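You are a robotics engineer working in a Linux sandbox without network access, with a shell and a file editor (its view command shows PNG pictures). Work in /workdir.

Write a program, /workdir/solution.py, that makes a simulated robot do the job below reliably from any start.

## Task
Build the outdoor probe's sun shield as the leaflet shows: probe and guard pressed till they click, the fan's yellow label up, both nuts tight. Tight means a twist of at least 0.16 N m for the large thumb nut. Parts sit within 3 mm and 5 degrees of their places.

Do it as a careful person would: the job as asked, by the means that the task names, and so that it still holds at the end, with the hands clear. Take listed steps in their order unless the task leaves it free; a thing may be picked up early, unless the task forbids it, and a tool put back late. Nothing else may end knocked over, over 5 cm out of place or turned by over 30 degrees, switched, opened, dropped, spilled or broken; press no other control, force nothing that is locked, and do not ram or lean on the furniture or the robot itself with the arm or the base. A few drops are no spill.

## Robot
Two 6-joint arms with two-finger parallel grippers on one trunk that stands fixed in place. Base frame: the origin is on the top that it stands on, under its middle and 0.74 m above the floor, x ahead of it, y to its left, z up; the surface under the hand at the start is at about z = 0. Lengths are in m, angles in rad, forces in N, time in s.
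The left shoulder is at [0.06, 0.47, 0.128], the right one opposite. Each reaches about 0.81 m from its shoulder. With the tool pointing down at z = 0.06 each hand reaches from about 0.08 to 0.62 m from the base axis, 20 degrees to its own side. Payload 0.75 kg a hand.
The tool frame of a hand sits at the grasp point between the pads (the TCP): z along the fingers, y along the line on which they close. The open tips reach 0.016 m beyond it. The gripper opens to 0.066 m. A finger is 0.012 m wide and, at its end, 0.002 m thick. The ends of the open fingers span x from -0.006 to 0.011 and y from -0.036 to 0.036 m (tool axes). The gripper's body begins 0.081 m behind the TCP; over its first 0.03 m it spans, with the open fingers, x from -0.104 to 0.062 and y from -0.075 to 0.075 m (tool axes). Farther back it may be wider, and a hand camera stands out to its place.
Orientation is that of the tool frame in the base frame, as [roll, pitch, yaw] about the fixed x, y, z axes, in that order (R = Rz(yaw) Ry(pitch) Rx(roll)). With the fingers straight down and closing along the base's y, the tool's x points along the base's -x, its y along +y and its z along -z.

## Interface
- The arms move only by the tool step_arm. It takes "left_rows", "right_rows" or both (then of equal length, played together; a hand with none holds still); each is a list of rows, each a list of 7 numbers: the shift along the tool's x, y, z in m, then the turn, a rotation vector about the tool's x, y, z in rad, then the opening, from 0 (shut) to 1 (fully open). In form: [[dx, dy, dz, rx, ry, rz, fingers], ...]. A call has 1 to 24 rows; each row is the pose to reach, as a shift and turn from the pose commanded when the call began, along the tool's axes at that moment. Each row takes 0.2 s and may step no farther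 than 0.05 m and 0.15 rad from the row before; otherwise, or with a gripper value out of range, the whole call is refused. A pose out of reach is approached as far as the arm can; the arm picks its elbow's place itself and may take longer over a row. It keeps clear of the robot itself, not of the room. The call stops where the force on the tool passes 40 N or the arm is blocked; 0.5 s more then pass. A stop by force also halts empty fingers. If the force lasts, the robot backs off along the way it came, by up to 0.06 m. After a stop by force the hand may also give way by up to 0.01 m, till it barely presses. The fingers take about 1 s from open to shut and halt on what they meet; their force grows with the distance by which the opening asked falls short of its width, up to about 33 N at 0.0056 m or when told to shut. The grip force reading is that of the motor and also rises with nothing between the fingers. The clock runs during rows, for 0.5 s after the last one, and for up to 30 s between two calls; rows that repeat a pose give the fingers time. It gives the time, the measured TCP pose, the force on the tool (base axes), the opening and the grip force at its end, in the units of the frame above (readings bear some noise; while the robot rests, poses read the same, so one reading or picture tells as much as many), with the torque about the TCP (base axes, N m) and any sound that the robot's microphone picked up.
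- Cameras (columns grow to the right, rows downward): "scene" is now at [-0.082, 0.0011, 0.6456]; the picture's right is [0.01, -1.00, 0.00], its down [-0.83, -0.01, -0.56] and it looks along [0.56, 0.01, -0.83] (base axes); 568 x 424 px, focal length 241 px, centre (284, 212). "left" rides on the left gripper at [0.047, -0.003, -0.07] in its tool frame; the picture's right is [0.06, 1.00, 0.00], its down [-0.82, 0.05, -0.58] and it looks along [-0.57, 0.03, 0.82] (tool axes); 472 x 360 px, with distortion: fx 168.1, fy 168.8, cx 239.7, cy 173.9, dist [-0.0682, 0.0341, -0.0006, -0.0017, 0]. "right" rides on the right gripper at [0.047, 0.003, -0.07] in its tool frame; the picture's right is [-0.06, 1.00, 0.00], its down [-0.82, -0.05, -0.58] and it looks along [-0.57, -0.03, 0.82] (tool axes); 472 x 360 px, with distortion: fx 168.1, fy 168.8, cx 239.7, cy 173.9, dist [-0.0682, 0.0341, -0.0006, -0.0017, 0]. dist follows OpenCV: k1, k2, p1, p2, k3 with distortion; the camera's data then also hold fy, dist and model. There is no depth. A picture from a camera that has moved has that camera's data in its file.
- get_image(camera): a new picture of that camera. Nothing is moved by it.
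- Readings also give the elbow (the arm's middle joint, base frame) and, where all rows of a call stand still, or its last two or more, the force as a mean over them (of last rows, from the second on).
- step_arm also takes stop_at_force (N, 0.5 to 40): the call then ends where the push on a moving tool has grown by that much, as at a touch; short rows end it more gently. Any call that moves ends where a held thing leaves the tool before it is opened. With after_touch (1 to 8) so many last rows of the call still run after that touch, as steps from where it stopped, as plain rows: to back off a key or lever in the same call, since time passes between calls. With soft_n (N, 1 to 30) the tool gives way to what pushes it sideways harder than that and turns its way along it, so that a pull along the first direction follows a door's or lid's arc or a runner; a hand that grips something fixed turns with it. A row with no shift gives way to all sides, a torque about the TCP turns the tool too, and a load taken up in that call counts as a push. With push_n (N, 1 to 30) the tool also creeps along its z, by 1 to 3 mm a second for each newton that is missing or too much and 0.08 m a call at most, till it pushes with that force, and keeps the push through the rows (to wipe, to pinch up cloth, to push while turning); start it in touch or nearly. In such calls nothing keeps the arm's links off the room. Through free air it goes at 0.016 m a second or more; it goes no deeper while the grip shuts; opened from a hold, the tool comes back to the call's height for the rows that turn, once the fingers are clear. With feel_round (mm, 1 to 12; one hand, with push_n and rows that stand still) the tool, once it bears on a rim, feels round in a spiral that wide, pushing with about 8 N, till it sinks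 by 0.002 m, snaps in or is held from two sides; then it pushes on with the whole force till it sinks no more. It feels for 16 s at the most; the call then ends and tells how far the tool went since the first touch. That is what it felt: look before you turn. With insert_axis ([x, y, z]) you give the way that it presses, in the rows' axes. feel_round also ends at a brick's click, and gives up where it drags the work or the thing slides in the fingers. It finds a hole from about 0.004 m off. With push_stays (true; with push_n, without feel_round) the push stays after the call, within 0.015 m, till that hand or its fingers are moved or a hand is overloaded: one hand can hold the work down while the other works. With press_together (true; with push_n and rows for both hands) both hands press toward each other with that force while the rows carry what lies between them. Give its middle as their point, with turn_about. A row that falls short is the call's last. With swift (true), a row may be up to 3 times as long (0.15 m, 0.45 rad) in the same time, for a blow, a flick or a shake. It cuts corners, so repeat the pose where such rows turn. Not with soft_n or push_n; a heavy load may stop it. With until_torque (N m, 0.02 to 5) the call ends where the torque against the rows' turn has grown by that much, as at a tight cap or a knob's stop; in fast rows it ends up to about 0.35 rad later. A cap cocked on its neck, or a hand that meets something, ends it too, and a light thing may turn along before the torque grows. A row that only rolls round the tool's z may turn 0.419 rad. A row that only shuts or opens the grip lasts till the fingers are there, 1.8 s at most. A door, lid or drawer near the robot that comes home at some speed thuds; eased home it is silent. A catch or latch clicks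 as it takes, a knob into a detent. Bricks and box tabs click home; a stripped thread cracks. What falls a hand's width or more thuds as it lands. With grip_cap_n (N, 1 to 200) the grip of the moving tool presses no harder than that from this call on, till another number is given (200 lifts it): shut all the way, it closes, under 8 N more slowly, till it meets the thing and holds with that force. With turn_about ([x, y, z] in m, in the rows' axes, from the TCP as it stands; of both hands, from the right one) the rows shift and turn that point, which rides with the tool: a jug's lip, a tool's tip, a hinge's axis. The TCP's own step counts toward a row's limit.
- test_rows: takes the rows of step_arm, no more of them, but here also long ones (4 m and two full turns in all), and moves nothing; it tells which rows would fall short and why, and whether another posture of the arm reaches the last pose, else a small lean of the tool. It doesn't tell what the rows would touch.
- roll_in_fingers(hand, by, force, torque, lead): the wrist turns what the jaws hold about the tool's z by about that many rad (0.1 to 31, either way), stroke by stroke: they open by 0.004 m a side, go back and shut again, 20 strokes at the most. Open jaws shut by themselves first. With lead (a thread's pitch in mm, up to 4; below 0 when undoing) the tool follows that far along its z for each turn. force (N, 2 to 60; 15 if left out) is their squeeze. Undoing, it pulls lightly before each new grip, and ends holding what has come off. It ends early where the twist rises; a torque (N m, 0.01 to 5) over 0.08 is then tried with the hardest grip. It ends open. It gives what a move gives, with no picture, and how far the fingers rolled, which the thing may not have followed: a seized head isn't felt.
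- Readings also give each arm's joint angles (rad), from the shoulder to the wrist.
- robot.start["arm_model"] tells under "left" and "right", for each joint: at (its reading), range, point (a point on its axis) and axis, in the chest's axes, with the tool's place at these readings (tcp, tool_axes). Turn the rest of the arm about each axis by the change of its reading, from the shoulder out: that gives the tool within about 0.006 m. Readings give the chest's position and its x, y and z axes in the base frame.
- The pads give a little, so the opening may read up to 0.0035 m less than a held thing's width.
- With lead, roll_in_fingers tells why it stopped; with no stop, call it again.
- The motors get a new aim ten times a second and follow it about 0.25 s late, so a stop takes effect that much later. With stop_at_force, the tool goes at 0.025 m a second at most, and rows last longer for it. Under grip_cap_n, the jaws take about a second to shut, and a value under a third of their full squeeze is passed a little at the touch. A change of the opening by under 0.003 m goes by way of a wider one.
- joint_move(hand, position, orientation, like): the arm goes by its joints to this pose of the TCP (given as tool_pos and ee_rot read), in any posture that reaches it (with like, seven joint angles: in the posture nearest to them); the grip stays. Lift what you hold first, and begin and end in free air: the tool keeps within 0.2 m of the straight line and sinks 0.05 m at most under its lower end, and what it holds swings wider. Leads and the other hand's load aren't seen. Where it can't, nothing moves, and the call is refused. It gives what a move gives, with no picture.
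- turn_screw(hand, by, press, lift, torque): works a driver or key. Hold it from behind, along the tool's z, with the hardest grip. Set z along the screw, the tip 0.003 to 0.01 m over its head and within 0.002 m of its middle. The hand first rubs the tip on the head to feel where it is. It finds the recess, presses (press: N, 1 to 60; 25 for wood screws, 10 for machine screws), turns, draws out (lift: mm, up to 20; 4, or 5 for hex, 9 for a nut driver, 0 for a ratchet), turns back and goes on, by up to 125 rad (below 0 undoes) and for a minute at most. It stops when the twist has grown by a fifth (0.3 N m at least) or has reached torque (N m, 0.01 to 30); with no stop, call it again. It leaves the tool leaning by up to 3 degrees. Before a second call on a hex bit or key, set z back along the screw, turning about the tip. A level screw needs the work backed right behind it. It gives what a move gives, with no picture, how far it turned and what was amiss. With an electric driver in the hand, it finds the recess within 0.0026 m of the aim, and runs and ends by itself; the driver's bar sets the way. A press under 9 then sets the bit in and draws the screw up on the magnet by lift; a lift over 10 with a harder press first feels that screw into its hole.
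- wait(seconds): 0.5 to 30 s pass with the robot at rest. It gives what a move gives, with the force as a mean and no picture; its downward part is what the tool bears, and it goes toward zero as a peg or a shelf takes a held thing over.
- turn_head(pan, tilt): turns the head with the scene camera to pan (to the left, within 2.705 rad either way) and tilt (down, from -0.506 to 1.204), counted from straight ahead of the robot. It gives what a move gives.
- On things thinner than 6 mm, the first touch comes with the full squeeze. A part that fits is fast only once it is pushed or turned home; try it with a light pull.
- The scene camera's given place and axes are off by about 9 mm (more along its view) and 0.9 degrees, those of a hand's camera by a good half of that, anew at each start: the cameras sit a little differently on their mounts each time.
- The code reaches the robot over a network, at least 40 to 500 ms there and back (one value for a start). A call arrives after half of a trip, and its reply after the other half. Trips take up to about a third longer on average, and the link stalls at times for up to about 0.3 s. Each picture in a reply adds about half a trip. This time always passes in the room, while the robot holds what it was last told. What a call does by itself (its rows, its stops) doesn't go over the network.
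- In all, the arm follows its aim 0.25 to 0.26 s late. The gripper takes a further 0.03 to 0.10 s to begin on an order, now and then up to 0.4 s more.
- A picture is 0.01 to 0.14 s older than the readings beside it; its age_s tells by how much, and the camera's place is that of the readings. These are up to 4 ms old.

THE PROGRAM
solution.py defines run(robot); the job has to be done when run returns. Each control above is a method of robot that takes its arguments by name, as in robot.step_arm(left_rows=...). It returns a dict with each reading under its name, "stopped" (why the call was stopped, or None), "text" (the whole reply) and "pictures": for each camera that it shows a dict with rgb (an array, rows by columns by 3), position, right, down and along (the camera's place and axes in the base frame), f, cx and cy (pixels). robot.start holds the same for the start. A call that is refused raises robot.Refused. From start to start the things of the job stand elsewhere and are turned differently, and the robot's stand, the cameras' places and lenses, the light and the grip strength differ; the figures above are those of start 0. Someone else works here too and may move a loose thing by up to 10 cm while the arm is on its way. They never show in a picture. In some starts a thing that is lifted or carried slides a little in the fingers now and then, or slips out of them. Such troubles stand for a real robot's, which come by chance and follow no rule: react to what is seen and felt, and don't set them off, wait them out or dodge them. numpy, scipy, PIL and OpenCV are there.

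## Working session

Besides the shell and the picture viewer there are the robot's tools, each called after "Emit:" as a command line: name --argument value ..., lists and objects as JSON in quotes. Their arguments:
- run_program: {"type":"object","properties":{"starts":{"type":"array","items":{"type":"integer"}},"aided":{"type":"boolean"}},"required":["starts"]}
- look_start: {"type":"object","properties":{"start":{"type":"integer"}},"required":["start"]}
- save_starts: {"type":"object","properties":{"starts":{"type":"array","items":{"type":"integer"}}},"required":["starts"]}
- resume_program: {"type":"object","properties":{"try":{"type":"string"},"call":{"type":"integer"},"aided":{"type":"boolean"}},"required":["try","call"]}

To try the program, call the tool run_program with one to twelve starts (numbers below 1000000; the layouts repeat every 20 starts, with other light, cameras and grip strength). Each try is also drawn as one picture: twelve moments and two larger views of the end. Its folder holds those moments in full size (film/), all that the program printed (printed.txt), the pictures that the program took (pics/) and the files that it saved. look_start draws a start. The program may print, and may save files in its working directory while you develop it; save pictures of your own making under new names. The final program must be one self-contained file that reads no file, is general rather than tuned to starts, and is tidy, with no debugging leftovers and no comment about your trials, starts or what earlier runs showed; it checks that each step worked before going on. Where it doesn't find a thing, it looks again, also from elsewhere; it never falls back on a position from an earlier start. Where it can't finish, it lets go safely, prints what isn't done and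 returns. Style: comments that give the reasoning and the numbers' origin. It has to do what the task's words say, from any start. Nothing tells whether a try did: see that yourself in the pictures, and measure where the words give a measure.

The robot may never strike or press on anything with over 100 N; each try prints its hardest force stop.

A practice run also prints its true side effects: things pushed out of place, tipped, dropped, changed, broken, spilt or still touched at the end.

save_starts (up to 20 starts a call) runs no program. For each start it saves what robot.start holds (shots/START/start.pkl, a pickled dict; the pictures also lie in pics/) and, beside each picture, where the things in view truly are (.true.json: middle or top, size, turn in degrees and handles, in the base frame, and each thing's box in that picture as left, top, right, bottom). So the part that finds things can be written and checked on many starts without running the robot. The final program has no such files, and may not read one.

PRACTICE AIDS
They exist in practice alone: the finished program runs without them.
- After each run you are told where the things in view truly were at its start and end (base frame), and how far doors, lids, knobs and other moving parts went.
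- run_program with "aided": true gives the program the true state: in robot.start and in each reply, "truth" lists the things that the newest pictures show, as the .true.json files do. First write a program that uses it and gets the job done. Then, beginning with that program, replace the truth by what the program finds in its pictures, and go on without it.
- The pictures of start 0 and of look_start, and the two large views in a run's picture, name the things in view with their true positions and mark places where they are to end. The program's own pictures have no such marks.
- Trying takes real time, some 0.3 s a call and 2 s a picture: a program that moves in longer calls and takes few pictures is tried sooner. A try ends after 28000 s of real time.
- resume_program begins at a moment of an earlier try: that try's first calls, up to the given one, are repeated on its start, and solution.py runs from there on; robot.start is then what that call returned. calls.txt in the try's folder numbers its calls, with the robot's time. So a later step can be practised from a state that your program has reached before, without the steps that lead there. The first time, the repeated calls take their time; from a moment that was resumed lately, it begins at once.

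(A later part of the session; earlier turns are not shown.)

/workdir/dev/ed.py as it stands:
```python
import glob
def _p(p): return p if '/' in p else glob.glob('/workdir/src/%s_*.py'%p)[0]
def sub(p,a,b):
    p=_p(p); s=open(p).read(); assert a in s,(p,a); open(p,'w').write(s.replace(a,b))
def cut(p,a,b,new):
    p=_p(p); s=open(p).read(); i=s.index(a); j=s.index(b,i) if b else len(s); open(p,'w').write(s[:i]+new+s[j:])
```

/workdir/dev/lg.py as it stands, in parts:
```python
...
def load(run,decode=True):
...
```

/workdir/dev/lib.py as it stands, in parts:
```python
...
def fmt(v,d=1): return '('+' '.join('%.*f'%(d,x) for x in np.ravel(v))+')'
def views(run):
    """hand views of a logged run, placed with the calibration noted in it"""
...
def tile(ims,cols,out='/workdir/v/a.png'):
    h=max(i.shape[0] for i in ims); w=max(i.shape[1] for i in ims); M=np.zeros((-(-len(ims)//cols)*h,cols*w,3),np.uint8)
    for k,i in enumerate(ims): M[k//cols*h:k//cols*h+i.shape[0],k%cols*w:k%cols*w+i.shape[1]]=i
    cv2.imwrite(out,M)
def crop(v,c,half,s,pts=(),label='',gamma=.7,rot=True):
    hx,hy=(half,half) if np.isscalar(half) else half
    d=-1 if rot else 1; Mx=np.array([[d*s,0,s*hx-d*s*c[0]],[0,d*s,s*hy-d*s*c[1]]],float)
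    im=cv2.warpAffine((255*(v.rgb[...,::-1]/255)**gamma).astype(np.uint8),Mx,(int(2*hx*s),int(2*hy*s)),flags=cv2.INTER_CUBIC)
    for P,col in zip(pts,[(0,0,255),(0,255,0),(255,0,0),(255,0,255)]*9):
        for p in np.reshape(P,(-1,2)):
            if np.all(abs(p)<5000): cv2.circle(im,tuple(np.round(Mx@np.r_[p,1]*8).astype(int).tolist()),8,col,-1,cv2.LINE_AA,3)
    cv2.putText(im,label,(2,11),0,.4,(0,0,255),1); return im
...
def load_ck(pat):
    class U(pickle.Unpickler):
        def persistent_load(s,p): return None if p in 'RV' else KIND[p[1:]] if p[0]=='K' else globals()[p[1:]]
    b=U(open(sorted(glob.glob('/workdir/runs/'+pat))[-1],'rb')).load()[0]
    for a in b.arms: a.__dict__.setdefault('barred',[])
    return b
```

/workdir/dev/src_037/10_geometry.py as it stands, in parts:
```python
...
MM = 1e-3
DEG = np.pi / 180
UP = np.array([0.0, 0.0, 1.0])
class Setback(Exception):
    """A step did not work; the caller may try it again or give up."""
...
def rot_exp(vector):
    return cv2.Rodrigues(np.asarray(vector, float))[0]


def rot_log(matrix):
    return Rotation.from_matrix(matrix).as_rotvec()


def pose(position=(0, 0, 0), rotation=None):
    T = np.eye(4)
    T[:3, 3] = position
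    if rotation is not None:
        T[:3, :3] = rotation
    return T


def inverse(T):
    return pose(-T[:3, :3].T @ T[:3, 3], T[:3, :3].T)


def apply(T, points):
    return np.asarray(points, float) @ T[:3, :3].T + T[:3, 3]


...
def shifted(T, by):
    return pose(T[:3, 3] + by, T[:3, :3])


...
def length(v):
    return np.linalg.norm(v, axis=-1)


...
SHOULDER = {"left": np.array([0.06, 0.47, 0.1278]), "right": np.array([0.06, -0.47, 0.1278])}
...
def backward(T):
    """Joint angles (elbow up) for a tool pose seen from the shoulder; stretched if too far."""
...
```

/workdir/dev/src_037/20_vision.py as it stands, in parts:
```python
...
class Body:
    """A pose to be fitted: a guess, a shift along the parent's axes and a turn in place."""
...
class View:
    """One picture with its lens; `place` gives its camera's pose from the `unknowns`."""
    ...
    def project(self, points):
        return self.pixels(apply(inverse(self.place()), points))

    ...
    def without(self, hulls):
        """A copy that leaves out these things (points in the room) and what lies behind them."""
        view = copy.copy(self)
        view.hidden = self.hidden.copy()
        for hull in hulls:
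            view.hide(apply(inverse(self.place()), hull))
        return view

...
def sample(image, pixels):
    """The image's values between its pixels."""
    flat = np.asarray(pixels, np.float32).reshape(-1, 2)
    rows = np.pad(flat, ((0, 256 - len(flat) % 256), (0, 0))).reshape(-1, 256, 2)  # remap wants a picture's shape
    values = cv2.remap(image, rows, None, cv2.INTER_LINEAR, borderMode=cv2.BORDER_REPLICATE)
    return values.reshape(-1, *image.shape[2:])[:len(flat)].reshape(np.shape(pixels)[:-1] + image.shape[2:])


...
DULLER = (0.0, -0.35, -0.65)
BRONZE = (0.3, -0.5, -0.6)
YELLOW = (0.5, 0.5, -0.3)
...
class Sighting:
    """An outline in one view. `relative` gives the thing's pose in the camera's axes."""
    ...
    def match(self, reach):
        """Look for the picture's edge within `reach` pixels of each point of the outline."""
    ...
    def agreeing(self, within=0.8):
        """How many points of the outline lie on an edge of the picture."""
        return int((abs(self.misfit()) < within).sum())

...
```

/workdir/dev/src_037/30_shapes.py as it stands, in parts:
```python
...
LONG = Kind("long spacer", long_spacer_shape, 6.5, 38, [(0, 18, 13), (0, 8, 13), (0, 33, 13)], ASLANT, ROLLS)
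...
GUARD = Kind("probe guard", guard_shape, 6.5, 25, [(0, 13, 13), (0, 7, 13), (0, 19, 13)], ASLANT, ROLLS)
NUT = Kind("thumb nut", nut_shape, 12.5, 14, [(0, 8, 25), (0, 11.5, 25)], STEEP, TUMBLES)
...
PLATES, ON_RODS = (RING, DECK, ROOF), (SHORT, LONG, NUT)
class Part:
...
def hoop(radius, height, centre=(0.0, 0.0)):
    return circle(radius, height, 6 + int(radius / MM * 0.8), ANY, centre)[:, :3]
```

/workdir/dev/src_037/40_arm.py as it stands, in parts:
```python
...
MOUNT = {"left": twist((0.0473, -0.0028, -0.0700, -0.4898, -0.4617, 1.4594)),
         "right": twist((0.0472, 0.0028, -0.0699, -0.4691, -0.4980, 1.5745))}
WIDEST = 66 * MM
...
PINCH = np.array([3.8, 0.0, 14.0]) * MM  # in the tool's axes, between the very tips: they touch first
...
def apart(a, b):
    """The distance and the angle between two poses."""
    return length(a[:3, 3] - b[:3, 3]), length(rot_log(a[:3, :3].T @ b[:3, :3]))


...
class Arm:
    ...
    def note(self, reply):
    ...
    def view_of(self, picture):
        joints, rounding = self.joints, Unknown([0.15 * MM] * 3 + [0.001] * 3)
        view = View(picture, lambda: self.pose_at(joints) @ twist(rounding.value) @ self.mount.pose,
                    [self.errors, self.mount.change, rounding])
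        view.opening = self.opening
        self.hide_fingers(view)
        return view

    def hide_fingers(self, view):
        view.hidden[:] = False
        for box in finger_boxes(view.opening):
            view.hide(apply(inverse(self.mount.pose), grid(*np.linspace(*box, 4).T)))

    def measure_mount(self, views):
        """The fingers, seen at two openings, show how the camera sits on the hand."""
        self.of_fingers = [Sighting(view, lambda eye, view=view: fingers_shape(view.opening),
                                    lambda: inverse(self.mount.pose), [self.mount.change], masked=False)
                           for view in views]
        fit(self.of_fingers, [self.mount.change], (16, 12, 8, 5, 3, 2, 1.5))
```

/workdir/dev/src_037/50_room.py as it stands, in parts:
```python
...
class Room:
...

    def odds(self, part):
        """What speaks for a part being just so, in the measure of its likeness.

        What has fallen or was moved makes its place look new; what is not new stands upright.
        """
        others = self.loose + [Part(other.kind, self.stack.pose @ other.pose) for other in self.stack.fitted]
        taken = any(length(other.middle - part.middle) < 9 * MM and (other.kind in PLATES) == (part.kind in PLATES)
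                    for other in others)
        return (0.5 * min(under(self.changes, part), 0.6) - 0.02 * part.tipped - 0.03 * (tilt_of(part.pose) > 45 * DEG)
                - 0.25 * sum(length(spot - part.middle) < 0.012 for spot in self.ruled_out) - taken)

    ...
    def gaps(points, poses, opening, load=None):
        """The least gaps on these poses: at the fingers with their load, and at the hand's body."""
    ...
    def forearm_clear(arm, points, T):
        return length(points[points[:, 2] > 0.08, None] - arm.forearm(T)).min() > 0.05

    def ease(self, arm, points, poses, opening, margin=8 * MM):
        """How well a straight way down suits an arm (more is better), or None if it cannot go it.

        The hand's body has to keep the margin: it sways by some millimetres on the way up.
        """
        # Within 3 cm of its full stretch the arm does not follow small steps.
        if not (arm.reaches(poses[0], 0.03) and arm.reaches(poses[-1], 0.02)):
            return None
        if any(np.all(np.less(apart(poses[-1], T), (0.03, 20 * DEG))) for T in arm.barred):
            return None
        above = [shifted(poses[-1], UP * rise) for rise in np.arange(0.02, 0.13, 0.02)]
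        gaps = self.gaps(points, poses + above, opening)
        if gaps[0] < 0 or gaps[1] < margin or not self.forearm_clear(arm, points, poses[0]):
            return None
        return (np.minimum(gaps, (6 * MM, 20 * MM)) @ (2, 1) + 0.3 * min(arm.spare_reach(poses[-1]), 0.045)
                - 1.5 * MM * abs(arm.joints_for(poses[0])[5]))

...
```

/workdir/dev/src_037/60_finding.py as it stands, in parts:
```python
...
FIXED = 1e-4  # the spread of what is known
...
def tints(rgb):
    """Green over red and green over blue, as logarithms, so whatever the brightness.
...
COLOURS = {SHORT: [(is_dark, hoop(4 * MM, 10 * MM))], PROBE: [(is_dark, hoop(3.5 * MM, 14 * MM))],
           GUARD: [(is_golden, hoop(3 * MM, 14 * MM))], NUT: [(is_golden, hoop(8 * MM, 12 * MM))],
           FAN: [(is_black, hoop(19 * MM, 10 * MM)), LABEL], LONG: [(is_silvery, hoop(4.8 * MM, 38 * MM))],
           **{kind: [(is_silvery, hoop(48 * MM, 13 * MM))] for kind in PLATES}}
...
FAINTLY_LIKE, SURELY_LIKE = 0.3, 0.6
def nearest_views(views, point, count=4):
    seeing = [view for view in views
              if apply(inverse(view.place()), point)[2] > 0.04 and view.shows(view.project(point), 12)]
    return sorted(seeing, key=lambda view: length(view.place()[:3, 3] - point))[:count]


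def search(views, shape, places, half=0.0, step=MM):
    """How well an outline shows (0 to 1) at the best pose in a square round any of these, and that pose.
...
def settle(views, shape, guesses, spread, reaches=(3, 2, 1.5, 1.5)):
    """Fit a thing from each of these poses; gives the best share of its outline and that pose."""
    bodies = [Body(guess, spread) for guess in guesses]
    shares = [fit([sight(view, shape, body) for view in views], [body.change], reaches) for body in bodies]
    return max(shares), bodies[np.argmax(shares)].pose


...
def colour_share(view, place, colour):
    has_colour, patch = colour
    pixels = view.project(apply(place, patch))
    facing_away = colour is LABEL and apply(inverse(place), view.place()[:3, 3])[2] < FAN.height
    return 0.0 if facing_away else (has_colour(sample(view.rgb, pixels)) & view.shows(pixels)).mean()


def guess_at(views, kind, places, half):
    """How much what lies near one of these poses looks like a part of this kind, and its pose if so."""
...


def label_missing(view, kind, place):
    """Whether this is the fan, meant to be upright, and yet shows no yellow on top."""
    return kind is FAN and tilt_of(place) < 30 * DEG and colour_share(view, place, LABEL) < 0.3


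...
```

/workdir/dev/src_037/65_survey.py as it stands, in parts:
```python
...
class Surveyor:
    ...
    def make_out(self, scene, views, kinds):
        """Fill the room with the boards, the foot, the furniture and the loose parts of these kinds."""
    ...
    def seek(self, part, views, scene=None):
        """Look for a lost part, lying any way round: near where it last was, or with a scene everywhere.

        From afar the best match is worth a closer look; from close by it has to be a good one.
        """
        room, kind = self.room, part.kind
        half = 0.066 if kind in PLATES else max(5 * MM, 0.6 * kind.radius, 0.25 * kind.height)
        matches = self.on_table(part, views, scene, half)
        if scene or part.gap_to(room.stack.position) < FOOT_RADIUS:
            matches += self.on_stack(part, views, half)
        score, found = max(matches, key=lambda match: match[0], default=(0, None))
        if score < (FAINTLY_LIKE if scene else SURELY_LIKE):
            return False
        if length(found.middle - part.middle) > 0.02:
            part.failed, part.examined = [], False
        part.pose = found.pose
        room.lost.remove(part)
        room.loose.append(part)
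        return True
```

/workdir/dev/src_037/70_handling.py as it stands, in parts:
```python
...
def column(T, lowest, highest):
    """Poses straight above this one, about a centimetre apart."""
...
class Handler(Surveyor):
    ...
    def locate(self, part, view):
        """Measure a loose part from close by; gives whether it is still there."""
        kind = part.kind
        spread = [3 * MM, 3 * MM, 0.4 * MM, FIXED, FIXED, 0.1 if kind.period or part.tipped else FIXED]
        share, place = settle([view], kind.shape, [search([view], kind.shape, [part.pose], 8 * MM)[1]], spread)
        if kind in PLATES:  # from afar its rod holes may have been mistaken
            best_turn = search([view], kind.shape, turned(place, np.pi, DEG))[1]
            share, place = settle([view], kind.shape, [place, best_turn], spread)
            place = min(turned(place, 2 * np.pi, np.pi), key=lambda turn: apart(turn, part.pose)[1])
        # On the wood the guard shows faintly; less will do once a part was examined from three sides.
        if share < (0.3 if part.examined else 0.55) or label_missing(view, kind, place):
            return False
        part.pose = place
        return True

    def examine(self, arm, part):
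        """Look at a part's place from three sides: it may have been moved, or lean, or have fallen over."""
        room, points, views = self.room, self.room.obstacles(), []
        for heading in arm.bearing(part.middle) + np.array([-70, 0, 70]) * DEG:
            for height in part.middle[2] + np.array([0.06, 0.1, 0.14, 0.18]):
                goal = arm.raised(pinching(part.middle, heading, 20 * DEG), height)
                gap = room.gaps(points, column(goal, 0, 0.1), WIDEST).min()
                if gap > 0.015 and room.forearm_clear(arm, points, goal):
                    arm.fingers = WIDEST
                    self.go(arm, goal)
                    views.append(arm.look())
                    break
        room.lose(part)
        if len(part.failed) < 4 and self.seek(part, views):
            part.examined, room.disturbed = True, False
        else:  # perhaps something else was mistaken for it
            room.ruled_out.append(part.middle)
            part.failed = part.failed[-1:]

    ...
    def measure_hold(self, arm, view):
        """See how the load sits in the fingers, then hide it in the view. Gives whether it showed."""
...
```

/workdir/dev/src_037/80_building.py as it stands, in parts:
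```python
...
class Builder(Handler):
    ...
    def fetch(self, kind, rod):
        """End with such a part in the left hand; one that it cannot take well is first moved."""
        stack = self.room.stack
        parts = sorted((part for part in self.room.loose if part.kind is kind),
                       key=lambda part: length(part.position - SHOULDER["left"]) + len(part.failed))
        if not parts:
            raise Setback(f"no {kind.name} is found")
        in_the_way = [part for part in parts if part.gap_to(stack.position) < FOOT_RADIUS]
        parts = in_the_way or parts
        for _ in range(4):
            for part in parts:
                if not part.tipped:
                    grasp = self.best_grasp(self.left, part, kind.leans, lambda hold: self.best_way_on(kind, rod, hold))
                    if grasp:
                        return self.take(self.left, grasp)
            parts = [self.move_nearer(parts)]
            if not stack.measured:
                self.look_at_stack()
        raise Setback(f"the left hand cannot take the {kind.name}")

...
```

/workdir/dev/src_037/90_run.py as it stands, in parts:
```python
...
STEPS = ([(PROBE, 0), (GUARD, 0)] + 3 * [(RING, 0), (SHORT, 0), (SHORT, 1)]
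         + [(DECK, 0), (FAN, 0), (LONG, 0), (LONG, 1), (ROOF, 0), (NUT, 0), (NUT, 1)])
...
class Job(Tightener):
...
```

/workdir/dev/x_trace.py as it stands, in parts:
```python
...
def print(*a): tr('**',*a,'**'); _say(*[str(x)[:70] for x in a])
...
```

```bash
cd /workdir && cat > dev/un.py <<'E'
# views of an unaided clean run, rebuilt from pics/*.json: b,V = unaided(run)
exec(open('/workdir/dev/lib.py').read())
import json
def picture(f):
    p=json.load(open(f[:-4]+'.json')); p['rgb']=cv2.imread(f)[...,::-1]; return p
def cam_pose(p): return pose(p['position'],rot_exp(rot_log(np.c_[p['right'],p['down'],p['along']])))
def unaided(run,upto=1e9,survey=True):
    class R: start=lg.load('/workdir/runs/035_start188')[0][2] if not os.path.exists('/tmp/start.pkl') else pickle.load(open('/tmp/start.pkl','rb'))
    pickle.dump(R.start,open('/tmp/start.pkl','wb'))
    b=Job(R); A={a.side:a for a in b.arms}; files={}
    for f in glob.glob('/workdir/runs/%s/pics/*.png'%run):
        n,c=os.path.basename(f)[:-4].split('_')
        if 0<int(n)<=upto: files[int(n)]=(f,c)
    ns=sorted(files); b.head=Body(cam_pose(picture(files[ns[0]][0])),[.012]*3+[.9*DEG]*3)
    def get(n,opening=WIDEST):
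        f,c=files[n]; p=picture(f)
        if c=='scene': v=View(p,lambda:b.head.pose,[b.head.change])
        else:
            a=A[c]; a.joints=backward(shifted(cam_pose(p)@inverse(MOUNT[c]),-SHOULDER[c])); a.opening=opening; v=a.view_of(p); v.arm=a
        v.n=n; v.c=c; return v
    scene=get(ns[0]); V=[]
    for side,own in (('right',ns[1:11]),('left',ns[11:23])):
        vs=[get(n,.02 if n==own[-3] else WIDEST) for n in own]; A[side].measure_mount(vs[-4:-2]); del vs[-3]
        for v in vs: A[side].hide_fingers(v)
        V+=vs
    if survey: b.make_out(scene,V,[k for k,_ in STEPS])
    b.scene,b.V,b.get,b.ns=scene,V,get,ns
    return b
E
cat > /tmp/a.py <<'E'
exec(open('/workdir/dev/un.py').read())
b=unaided('037_start208')
for p in b.room.loose+b.room.lost: print(p.kind.name,fmt(p.position*1e3,0),end='; ')
print('\nfoot',fmt(b.room.stack.position*1e3), len(b.room.lost))
g=np.array([.465,-.301,0])+(b.room.stack.position-(.386,.132,0))
vs=nearest_views(b.V,g+UP*.012,4)+[b.get(n) for n in (102,104,106,109,172,174,176,178)]
ims=[]
for v in vs:
    s,pl=search([v],GUARD.shape,[pose(g)],8*MM); c=colour_share(v,pl,COLOURS[GUARD][0]); rgb=sample(v.rgb,v.project(apply(pl,hoop(3*MM,14*MM))))
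    print(v.n,'%.2f'%s,fmt(pl[:3,3]*1e3,0),c,fmt(rgb.mean(0),0),fmt(np.mean(tints(rgb),1),2))
    ims.append(crop(v,v.project(g+UP*.012),36,4,[],str(v.n),gamma=1))
tile(ims,4)
E
OMP_NUM_THREADS=1 python /tmp/a.py
```

```text
louvre ring (289 298 5); louvre ring (290 438 5); louvre ring (430 437 5); fan deck (429 297 5); roof (158 93 0); short spacer (122 3 0); short spacer (90 -254 0); short spacer (626 -198 0); thumb nut (359 -100 5); fan (440 -125 5); thumb nut (402 -251 5); probe (195 -176 0); short spacer (424 1 0); short spacer (368 -211 5); short spacer (425 -37 5); probe guard (459 -305 0); long spacer (304 -255 5); long spacer (73 -100 0); 
foot (380.3 129.1 0.0) 0
13 0.39 (459 -305 0) 1.0 (126 83 37) (-0.39 0.72)
23 0.36 (459 -306 0) 1.0 (127 81 33) (-0.42 0.77)
10 0.55 (458 -307 0) 0.25 (99 65 27) (-0.38 0.75)
56 0.41 (458 -309 0) 1.0 (84 59 24) (-0.31 0.75)
102 0.32 (457 -308 0) 1.0 (93 64 26) (-0.34 0.75)
104 0.36 (457 -305 0) 1.0 (117 78 34) (-0.37 0.73)
106 0.26 (457 -307 0) 1.0 (129 83 37) (-0.41 0.72)
109 0.09 (457 -303 0) 0.0 (178 163 140) (-0.09 0.17)
172 0.31 (459 -309 0) 1.0 (109 73 31) (-0.36 0.73)
174 0.35 (457 -306 0) 1.0 (135 90 40) (-0.38 0.72)
176 0.25 (457 -307 0) 1.0 (116 74 32) (-0.42 0.74)
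178 0.10 (457 -302 0) 0.0 (167 154 133) (-0.08 0.15)
```

View /workdir/v/a.png

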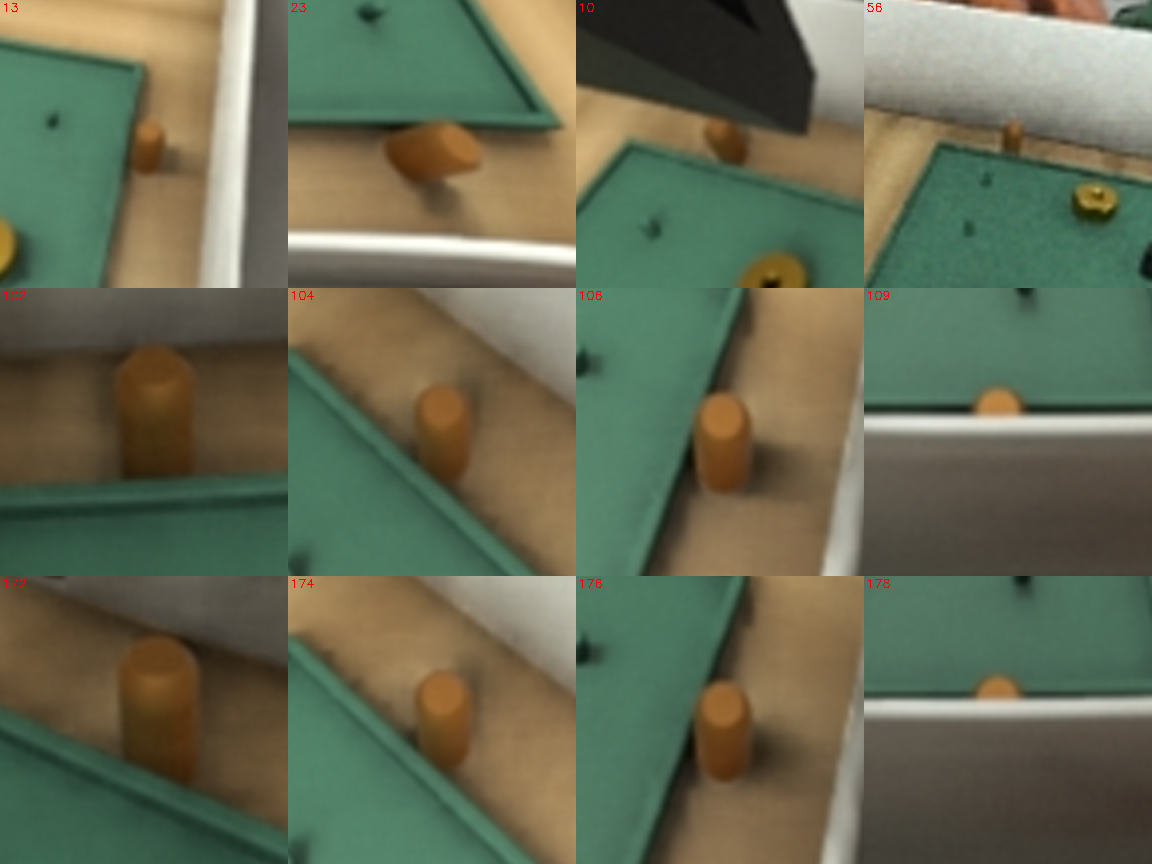

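```bash
cd /workdir && grep -n "def edge_score" -A22 src/20_vision.py; grep -n "class Sighting" -A52 src/20_vision.py | grep -v '^[0-9]*-$' | cut -d- -f2- | sed -n 8,52p; grep -n "note(" dev/x_trace.py | cut -c1-260
```

```text
246:def edge_score(view, relative, edges, shifts, gap):
247-    """For each shift of a thing (camera's axes): how much of its outline shows within `gap` pixels, 0 to 1."""
248-    pixels, normals = edge_pixels(view, relative, edges)
249-    pixels = view.pixels(apply(relative, edges[:, :3]) + shifts[:, None])
250-    along = np.stack([-normals[:, 1], normals[:, 0]], 1)
251-    across = contrast_of(sample(view.rgb, pixels - gap * normals) - sample(view.rgb, pixels + gap * normals),
252-                         edges[:, 9:])
253-    # An edge that merely crosses the outline changes along it too, and is discounted by that.
254-    astray = length(sample(view.rgb, pixels - gap * along) - sample(view.rgb, pixels + gap * along)) / np.sqrt(3)
255-    shown = view.shows(pixels)
256-    score = np.maximum(across - astray, 0) / (abs(across) + 12)
257-    return (score * shown).sum(1) / np.maximum(shown.sum(1), 0.5 * len(edges) + 1)
258-
259-
260-def grid(*axes):
261-    """All combinations of the given values, as rows."""
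262-    return np.stack(np.meshgrid(*axes, indexing="ij"), -1).reshape(-1, len(axes)).astype(float)
263-
264-
265-def span(half, step):
266-    count = int(round(half / step))
267-    return np.arange(-count, count + 1) * step
        self.points = self.found = self.normals = self.weights = None
    def match(self, reach):
        """Look for the picture's edge within `reach` pixels of each point of the outline."""
        relative = self.relative()
        edges = self.shape(inverse(relative)[:3, 3])
        edges = edges[apply(relative, edges[:, :3])[:, 2] > 0.02]
        pixels, normals = edge_pixels(self.view, relative, edges)
        if self.masked:
            shown = self.view.shows(pixels)
        else:
            shown = np.all((pixels > 3) & (pixels < np.array(self.view.hidden.shape[::-1]) - 4), 1)
        edges, pixels, normals = edges[shown], pixels[shown], normals[shown]
        steps = np.arange(-reach - 2.5, reach + 2.51, 0.5)
        profile = sample(self.view.rgb, pixels[:, None] + normals[:, None] * steps[:, None])
        slope = contrast_of(-2 * np.gradient(profile, axis=1), edges[:, None, 9:])
        best = np.argmax(slope * np.exp(-0.5 * (steps / reach) ** 2) * (abs(steps) <= reach), 1)
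        offset, peak = steps[best], slope[np.arange(len(best)), best]
        for _ in range(4):  # the edge lies at the centre of weight of the slope round its peak
            mass = np.maximum(slope - 0.3 * peak[:, None], 0) * np.clip(2.2 - abs(steps - offset[:, None]), 0, 1)
            offset = (mass * steps).sum(1) / (mass.sum(1) + 1e-9)
        good = peak > self.FAINTEST
        self.expected = len(edges)
        self.points, self.normals = edges[good, :3], normals[good]
        self.found = (pixels + normals * offset[:, None])[good]
        self.weights = np.minimum(peak[good] / (4 * self.FAINTEST), 1)
    def misfit(self, nudge=0.0):
        seen = apply(self.relative(), self.points) + nudge
        return ((self.view.pixels(seen) - self.found) * self.normals).sum(1)
    def agreeing(self, within=0.8):
        """How many points of the outline lie on an edge of the picture."""
        return int((abs(self.misfit()) < within).sum())
    def slopes(self, unknown):
        """How the misfit changes with each number of an unknown, in units of its spread."""
        relative, misfit = self.relative(), self.misfit()
        by_place = np.stack([self.misfit(1e-5 * axis) - misfit for axis in np.eye(3)], 1) / 1e-5
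        columns = []
        for k, spread in enumerate(unknown.spread):
            unknown.value[k] += 0.01 * spread
            columns.append((apply(self.relative() - relative, self.points) * by_place).sum(1) / 0.01)
            unknown.value[k] -= 0.01 * spread
26:    a.robot.note(sys._getframe(2).f_code.co_name,kind=a.load and NAME[a.load.kind],hold=a.hold,stack=JOB.room.stack and JOB.room.stack.pose,done=len(JOB.room.stack.fitted)); return old(a)
54:    for a in b.arms: a.of_fingers=[]; b.robot.note('cal',side=a.side,errors=a.errors.value,mount=a.mount.change.value)
```

```bash
cd /workdir && cat > /tmp/a.py <<'E'
exec(open('/workdir/dev/un.py').read())
Ws=[(0.3,-0.5,-0.6),(0.6,-0.3,-1.1),(0.8,-0.3,-1.3),(0.75,0,-1.4),(1.0,-0.5,-1.3)]
def loc(v,p):
    return settle([v],GUARD.shape,[search([v],GUARD.shape,[p],8*MM)[1]],[3*MM,3*MM,.4*MM,FIXED,FIXED,FIXED])
def line(tag,f):
    global BRONZE
    out=[]; ref=None
    for W in Ws:
        BRONZE=W; s,p=f(); ref=p if ref is None else ref; out.append('%3.0f/%.1f'%(s*100,apart(p,ref)[0]*1e3))
    print(tag,' '.join(out),flush=True)
def hold(v,h):
    a=v.arm; a.load=Part(GUARD,h); a.hold=h; a.goal=v.tool; w=v.without([]); Handler.measure_hold(None,a,w)
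    s=Sighting(v,GUARD.shape,lambda:inverse(a.mount.pose)@a.hold,[]); s.match(1.5); return s.agreeing()/max(s.expected,1),a.hold
if sys.argv[1]=='0':
  b=unaided('037_start208'); g=[p for p in b.room.loose if p.kind is GUARD][0].pose
  for n in (102,172): v=b.get(n); line('208 take',lambda:loc(v,g))
  line('208 exam',lambda:guess_at([b.get(104),b.get(106)],GUARD,[g],5*MM))
  line('208 surv',lambda:guess_at(nearest_views(b.V,g[:3,3]+UP*.025,3),GUARD,[g],5*MM))
for r in sorted(glob.glob('/workdir/runs/03[25]_*'))[int(sys.argv[1])::2]:
    b=load_ck(os.path.basename(r)+'/ck_*_1.pkl'); V=views(r); g=[p for p in b.room.loose+b.room.lost if p.kind is GUARD][0].pose; tag=r[-3:]+('w' if g[2,3]<.002 else 'b')
    line(tag+' surv',lambda:guess_at(nearest_views([v for v in V[:22] if v.opening>.03],g[:3,3]+UP*.025,3),GUARD,[g],5*MM))
    nut=[p for p in b.room.loose if p.kind is NUT][0].pose
    line(tag+' nut_',lambda:guess_at(nearest_views([v for v in V[:22] if v.opening>.03],nut[:3,3]+UP*.025,3),GUARD,[nut],5*MM))
    for v in [v for v in V if v.tag=='take' and v.note['done']==1][:1]: line(tag+' take',lambda:loc(v,g))
    for v in [v for v in V if v.tag=='start_on' and v.note['done']==1][:1]: line(tag+' hold',lambda:hold(v,v.note['hold']))
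E
export OMP_NUM_THREADS=1; (python /tmp/a.py 0 > /tmp/o1 2>&1 &  python /tmp/a.py 1 > /tmp/o2 2>&1; wait); cat /tmp/o1 /tmp/o2 > /tmp/o; grep -E "^208|^188" /tmp/o; python - <<'E'
import numpy as np,collections
D=collections.defaultdict(list)
for l in open('/tmp/o'):
    w=l.split()
    if w[0]=='208' or '/' not in l: continue
    D[w[1]+(w[0][-1] if w[1] in('surv','take') else '')].append([[float(x) for x in y.split('/')] for y in w[2:]])
for k,v in D.items():
    v=np.array(v); print(k,len(v),'mean',v[:,:,0].mean(0).round(),'min',v[:,:,0].min(0),'max',v[:,:,0].max(0),'d',v[:,:,1].mean(0).round(2),v[:,:,1].max(0))
E
```

```text
208 take  50/0.0  56/1.2  64/1.6  69/2.5  72/2.5
208 take  53/0.0  61/0.5  61/0.7  61/0.8  61/0.8
208 exam  60/0.0  76/1.2  82/1.2  83/0.0  86/0.0
208 surv  66/0.0  77/0.0  82/1.2  80/1.2  85/1.2
188w surv  61/0.0  72/0.0  78/0.0  76/0.0  82/0.0
188w nut_  52/0.0  61/6.0  66/6.0  67/6.0  69/6.0
188w take  42/0.0  75/2.3  72/2.3  72/2.4  67/2.4
188w hold 100/0.0 100/0.0 100/0.0 100/0.0 100/0.0
survb 10 mean [ 86.  98. 102. 101. 105.] min [ 75.  92.  98.  97. 101.] max [ 92. 102. 106. 106. 109.] d [0.   0.53 0.41 0.53 0.41] [0.  1.7 1.7 1.7 1.7]
nut_ 20 mean [50. 56. 59. 59. 59.] min [35. 45. 49. 49. 50.] max [60. 63. 66. 67. 69.] d [0.   2.49 3.29 4.   3.29] [ 0.   7.3  7.7 10.3  7.7]
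takeb 10 mean [92. 97. 97. 98. 97.] min [83. 92. 89. 92. 89.] max [ 97. 100. 100. 100. 100.] d [0.   0.11 0.12 0.17 0.13] [0.  0.2 0.2 0.3 0.3]
hold 20 mean [96. 98. 97. 98. 97.] min [90. 91. 77. 68. 73.] max [100. 100. 100. 100. 100.] d [0.   0.07 0.14 0.2  0.17] [0.  0.2 0.9 0.9 0.9]
survw 10 mean [88. 92. 94. 90. 96.] min [61. 72. 78. 76. 82.] max [100. 101. 102.  97. 103.] d [0. 0. 0. 0. 0.] [0. 0. 0. 0. 0.]
takew 10 mean [87. 94. 95. 96. 95.] min [42. 75. 72. 72. 67.] max [100. 100. 100. 100. 100.] d [0.   0.35 0.4  0.5  0.44] [0.  2.3 2.3 2.4 2.4]
```

```bash
cd /workdir && python - <<'E'
exec(open('dev/ed.py').read())
sub('20','BRONZE = (0.3, -0.5, -0.6)','BRONZE = (0.6, -0.3, -1.1)  # on shaded wood it differs in colour alone')
sub('50','''    def ease(self, arm,''','''    def in_sight(self, eye, point):
        """Whether the line of sight keeps out of the furniture, whose points lie up to 16 mm apart."""
        return KDTree(self.furniture).query(np.linspace(eye, point, 30)[:-4])[0].min() > 8 * MM

    def ease(self, arm,''')
sub('70','''                gap = room.gaps(points, column(goal, 0, 0.1), WIDEST).min()
                if gap > 0.015 and room.forearm_clear(arm, points, goal):''','''                gap, eye = room.gaps(points, column(goal, 0, 0.1), WIDEST).min(), (goal @ arm.mount.pose)[:3, 3]
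                if gap > 0.015 and room.forearm_clear(arm, points, goal) and room.in_sight(eye, part.middle):''')
sub('80','''        if not parts:
            raise Setback(f"no {kind.name} is found")''','''        if not parts:
            self.room.ruled_out = []  # one of these may have been the part after all
            raise Setback(f"no {kind.name} is found")''')
E
cat > /tmp/a.py <<'E'
exec(open('/workdir/dev/lib.py').read())
ims=[]
for s in sys.argv[1:]:
    F={int(os.path.basename(f).split('_')[0]):f for f in glob.glob('/workdir/runs/%s/pics/*.png'%s)}; ns=sorted(F); groups=[[ns[0]]]
    for a,c in zip(ns,ns[1:]):
        if c-a<=3 and F[a][-7:]==F[c][-7:]: groups[-1].append(c)
        else: groups.append([c])
    sc=[n for n in ns if 'scene' in F[n]]
    G=[g for g in groups if len(g)>=3 and not any(0<=g[0]-n<62 for n in sc) and g[-1]!=ns[-1]]
    print(s,sc,[g for g in G if len(g)>=4])
    for g in G:
        if len(g)>=4:
            row=[]
            for n in g[-5:]:
                im=cv2.resize(cv2.imread(F[n])[::-1,::-1],None,fx=.6,fy=.6,interpolation=cv2.INTER_AREA)[:160].copy(); cv2.putText(im,'%s %d'%(s[-3:],n),(2,11),0,.4,(0,0,255),1); row.append(im)
            ims+=[row[0]*0]*(5-len(row))+row
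tile(ims,5)
E
python /tmp/a.py 037_start209 037_start212 037_start213 037_start215 037_start216 037_start218; cp /tmp/a.py dev/exams.py
```

```text
037_start209 [8] [[155, 158, 160, 162, 164]]
037_start212 [8] [[788, 790, 792, 794]]
037_start213 [8] [[202, 204, 207, 209, 211, 214]]
037_start215 [7] [[151, 153, 155, 158, 160, 162], [484, 486, 488, 490, 493, 495, 497, 499, 501, 503]]
037_start216 [8] [[198, 200, 203, 206], [565, 567, 569, 571]]
037_start218 [8] [[355, 357, 359, 361]]
```

View /workdir/v/a.png

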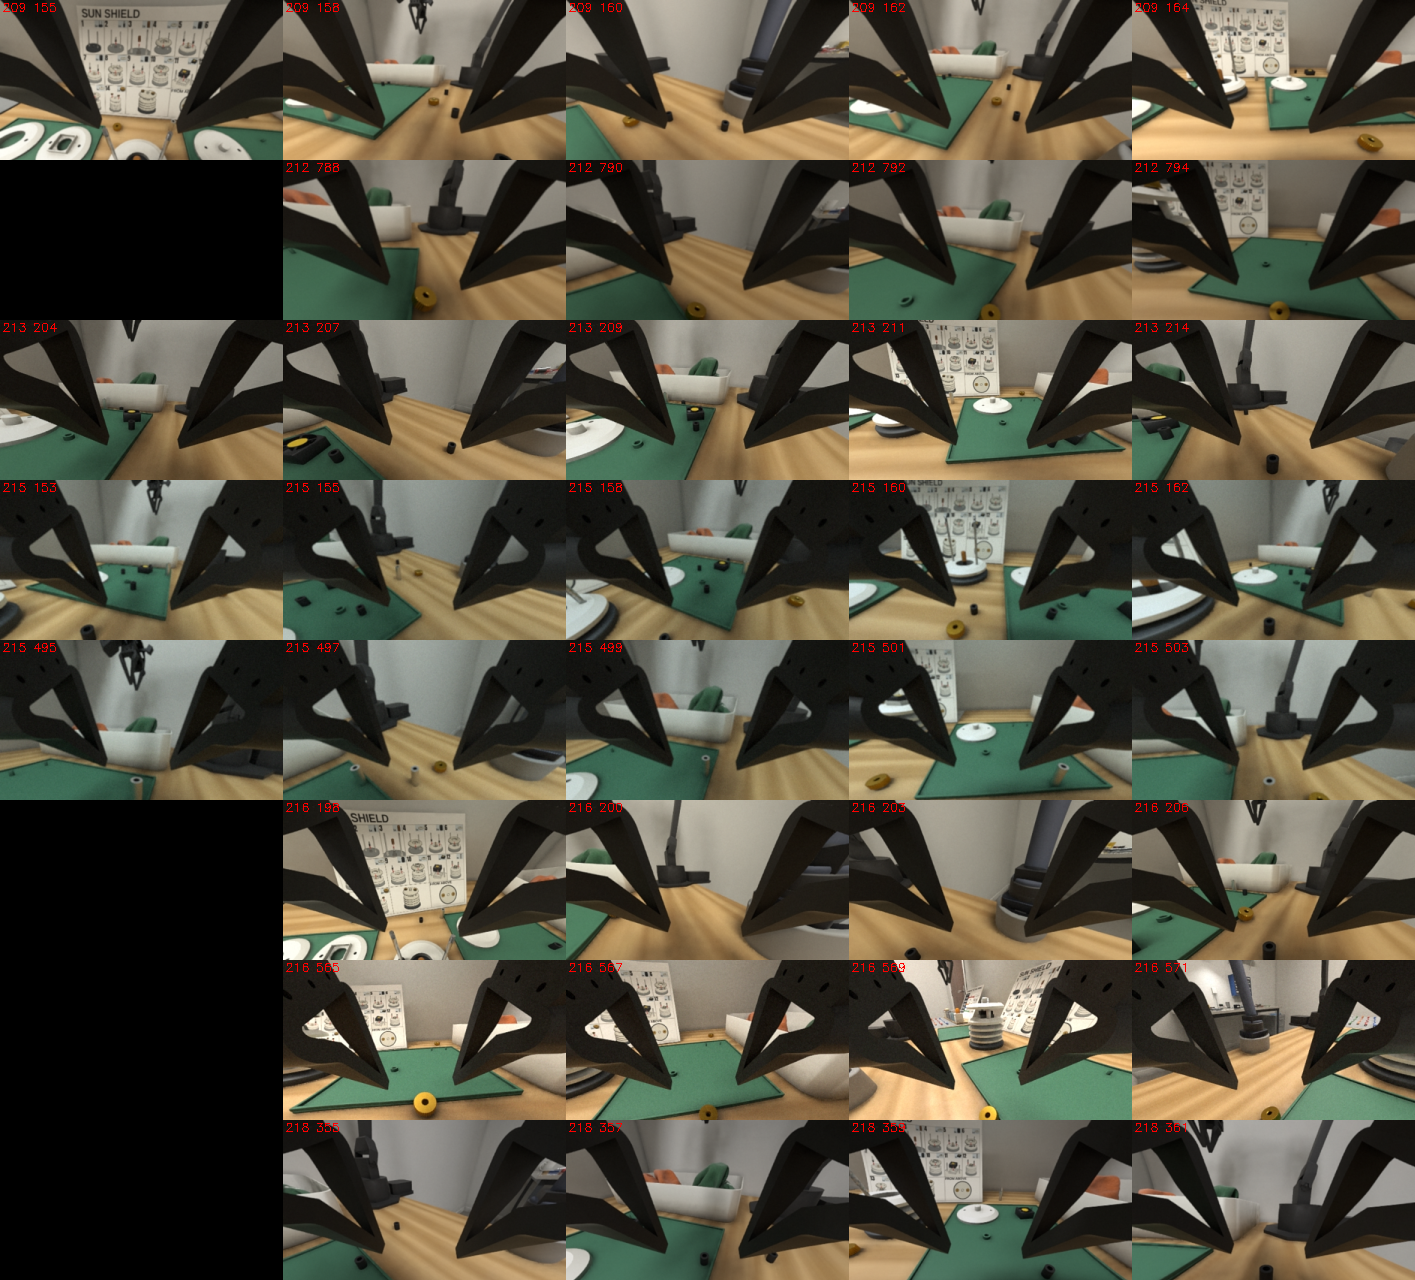

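```bash
cd /workdir && cat > /tmp/a.py <<'E'
exec(open('/workdir/dev/un.py').read())
b=unaided('037_start215')
for p in b.room.loose+b.room.lost:
    if p.kind not in PLATES: print(p.kind.name,fmt(p.position*1e3,0),end='; ')
print('\nfoot',fmt(b.room.stack.position*1e3), len(b.room.lost))
ims=[]
for n in (484,486,488,490,493,495,497,499,501,503):
    v=b.get(n); print(n,fmt(apply(v.arm.pose,PINCH)*1e3,0),end=' '); ims.append(crop(v,(240,170),(130,110),1.1,[],str(n)))
tile(ims,5)
E
OMP_NUM_THREADS=1 python /tmp/a.py; echo; ls runs/037_start211/pics/*.png | xargs -n1 basename | sed 's/.png//; s/_left/L/; s/_right/R/; s/_scene/S/' | tail -n +58 | tr '\n' ' '
```

```text
short spacer (562 -204 0); short spacer (244 26 0); short spacer (106 -246 0); probe (109 20 0); probe guard (206 135 0); short spacer (288 -76 5); short spacer (359 -173 5); short spacer (301 -306 0); thumb nut (110 -125 0); thumb nut (246 71 0); fan (302 -221 5); long spacer (169 -142 0); long spacer (228 -211 5); 
foot (432.9 109.5 0.0) 0
484 (418 115 172) 486 (168 -142 60) 488 (164 -118 76) 490 (169 -141 71) 493 (167 -116 76) 495 (227 -210 64) 497 (192 -112 84) 499 (215 -158 83) 501 (212 -106 72) 503 (169 -142 62) 
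348L 352R 359R 370L 377L 392L 394L 402L 413S 415R 417R 419R 421R 423R 425R 427R 429R 431R 436L 438L 440L 442L 444L 446L 448L 450L 452L 455L 457L 460L 462L 464L 467L 469L 471L 473L 475L 478S 480R 482R 484R 486R 488R 490R 492R 494R 496R 500L 503L 505L 507L 509L 511L 513L 515L 517L 519L 521L 524L 527L 529L 531L 533L 543L 550L 552L 555L 557L 559L 562S 564R 566R 568R 570R 572R 574R 576R 578R 580R 584L 586L 588L 590L 593L 595L 597L 599L 601L 603L 605L 608L 610L 612L 615L 622L 636L 638L 646L 658L 660L 668L 684L 688R 695R 706L 715L 730L 732L 739L 752L 754L 761L 772L 774L 806L 818L 834R 841R 843R 845R 848R 856R 858R 860R 862R 869R 885L 893L 903L 905L 942L 958L 975L 977L 979L 
```

View /workdir/v/a.png

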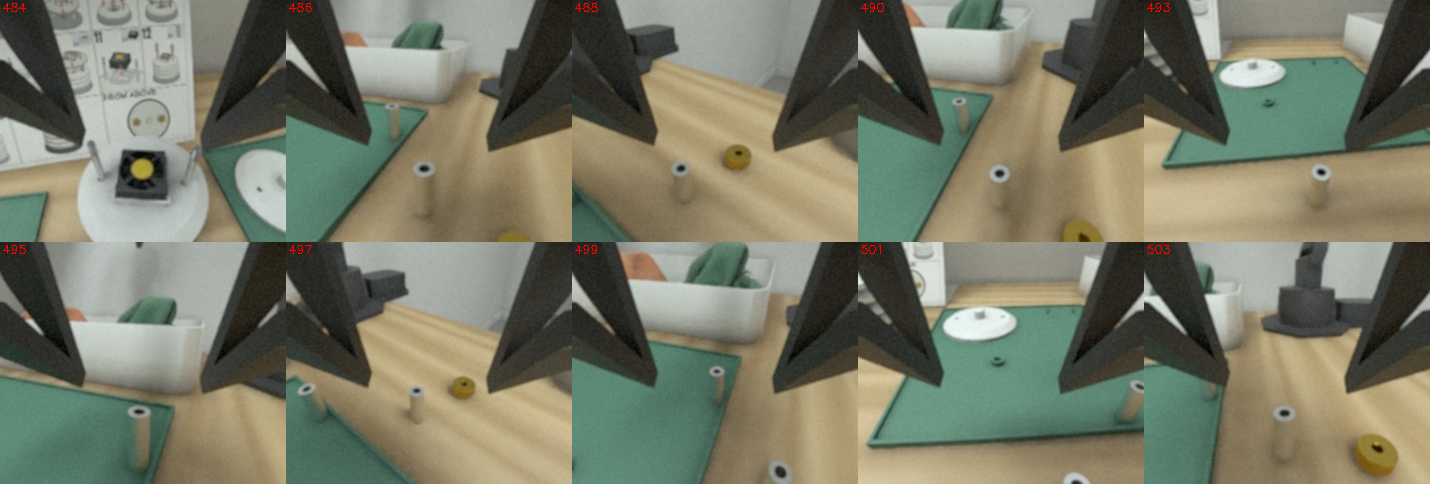

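```bash
cd /workdir && cat > /tmp/a.py <<'E'
exec(open('/workdir/dev/un.py').read())
if sys.argv[1]=='0':
  b=unaided('037_start215'); P=[p for p in b.room.loose if p.kind is LONG]
  def loc(v,p): return settle([v],LONG.shape,[search([v],LONG.shape,[p],8*MM)[1]],[3*MM,3*MM,.4*MM,FIXED,FIXED,FIXED])
  for n,p in ((486,P[0]),(495,P[1]),(503,P[0])): s,q=loc(b.get(n),p.pose); print(n,'%.2f'%s,fmt(q[:3,3]*1e3),'like %.2f'%guess_at([b.get(n)],LONG,[q],0)[0])
  for ns,p in (((488,490,493),P[0]),((497,499,501),P[1])): s,q=guess_at([b.get(n) for n in ns],LONG,[p.pose],5*MM); print(ns,'%.2f'%s,fmt(q[:3,3]*1e3))
else:
  b=unaided('037_start211'); ims=[]
  print([fmt(p.position*1e3) for p in b.room.loose if p.kind is NUT],fmt(b.room.stack.position*1e3))
  for n in (464,467,469,531,533,543,550,615,622,834,843,848,858,862,869):
    v=b.get(n); print(n,fmt(apply(v.arm.pose,PINCH)*1e3,0),end=' '); ims.append(crop(v,(240,160),(150,120),.9,[],str(n)))
  tile(ims,5)
E
export OMP_NUM_THREADS=1; (python /tmp/a.py 0 > /tmp/o1 2>&1 &  python /tmp/a.py 1 > /tmp/o2 2>&1; wait); cat /tmp/o1 /tmp/o2
```

```text
486 0.51 (169.9 -143.0 0.2) like 0.68
495 0.52 (229.0 -214.0 5.2) like 0.77
503 0.61 (168.6 -143.0 0.1) like 0.70
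(488, 490, 493) 0.57 (170.0 -142.0 0.0)
(497, 499, 501) 0.57 (229.6 -213.6 5.0)
['(178.5 276.0 0.0)', '(334.0 -124.5 5.0)'] (310.5 114.2 0.0)
464 (300 129 178) 467 (367 48 99) 469 (368 47 93) 531 (367 48 99) 533 (367 47 93) 543 (140 107 46) 550 (300 127 178) 615 (96 194 49) 622 (310 115 175) 834 (337 -125 39) 843 (336 -124 71) 848 (337 -124 39) 858 (335 -123 71) 862 (336 -123 40) 869 (182 40 28) 
```

View /workdir/v/a.png

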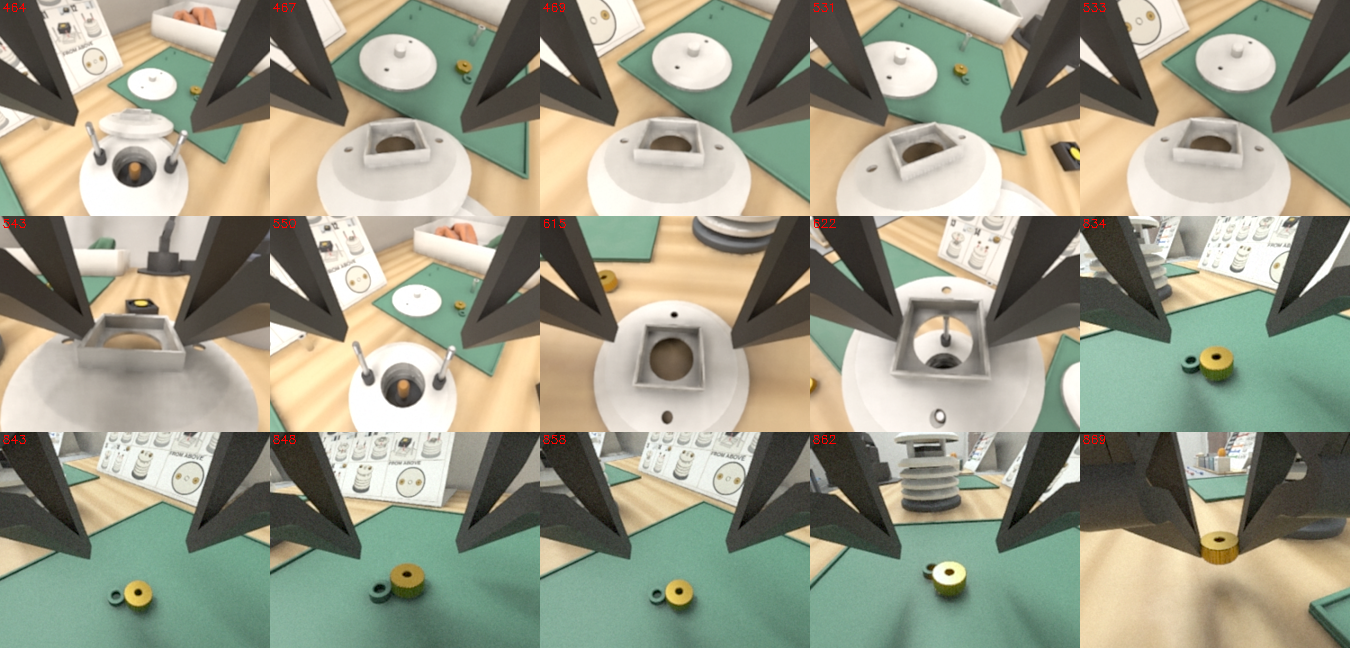

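```bash
cd /workdir && python - <<'E'
exec(open('dev/ed.py').read())
sub('80','''            self.room.ruled_out = []  # one of these may have been the part after all
''','')
sub('50','''    def odds(self, part):''','''    def times_ruled_out(self, part):
        return sum(length(spot - part.middle) < 0.012 for spot in self.ruled_out)

    def odds(self, part):''')
sub('50','''- 0.25 * sum(length(spot - part.middle) < 0.012 for spot in self.ruled_out) - taken)''','''- 0.25 * self.times_ruled_out(part) - taken)''')
sub('65','''        From afar the best match is worth a closer look; from close by it has to be a good one.
''','''        From afar the best match is worth a closer look; from close by it has to be a good one. Less will
        do just where the part was expected, and where it was ruled out and yet nothing matches better.
''')
sub('65','''        score, found = max(matches, key=lambda match: match[0], default=(0, None))
        if score < (FAINTLY_LIKE if scene else SURELY_LIKE):
            return False
        if length(found.middle - part.middle) > 0.02:
''','''        score, found = max(matches, key=lambda match: match[0], default=(-np.inf, part))
        gone = length(found.middle - part.middle)
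        least = FAINTLY_LIKE if scene else SURELY_LIKE - 0.12 * (gone < 5 * MM)
        if score + 0.3 * room.times_ruled_out(found) < least:
            return False
        if gone > 0.02:
''')
sub('70','''        # On the wood the guard shows faintly; less will do once a part was examined from three sides.
        if share < (0.3 if part.examined else 0.55) or label_missing(view, kind, place):''','''        # The guard and the long spacers show faintly; still less will do once a part was examined from three sides.
        least = 0.3 if part.examined else 0.45 if kind in (GUARD, LONG) else 0.55
        if share < least or label_missing(view, kind, place):''')
E
cat > /tmp/a.py <<'E'
exec(open('/workdir/dev/un.py').read())
b=unaided('037_start212'); ims=[]
print(fmt(b.room.stack.position*1e3))
for n in [n for n in b.ns if 560<n<740]:
    v=b.get(n); print(n,v.c[0],fmt(apply(v.arm.pose,PINCH)*1e3,0),end=' '); ims.append(crop(v,(240,160),(150,120),.9,[],str(n)))
tile(ims[-15:],5)
E
OMP_NUM_THREADS=1 python /tmp/a.py
```

```text
(380.5 134.9 0.0)
568 l (382 177 187) 586 l (366 137 180) 589 l (485 134 38) 597 l (180 9 32) 604 l (445 -95 55) 612 l (381 137 178) 619 l (383 136 182) 628 l (382 136 182) 637 l (381 135 184) 645 l (382 136 182) 656 l (132 119 51) 664 l (366 138 180) 666 l (130 119 52) 673 l (381 139 179) 687 l (366 137 178) 690 l (182 11 38) 697 l (382 100 190) 707 l (367 137 173) 709 l (367 137 178) 733 l (367 137 175) 
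```

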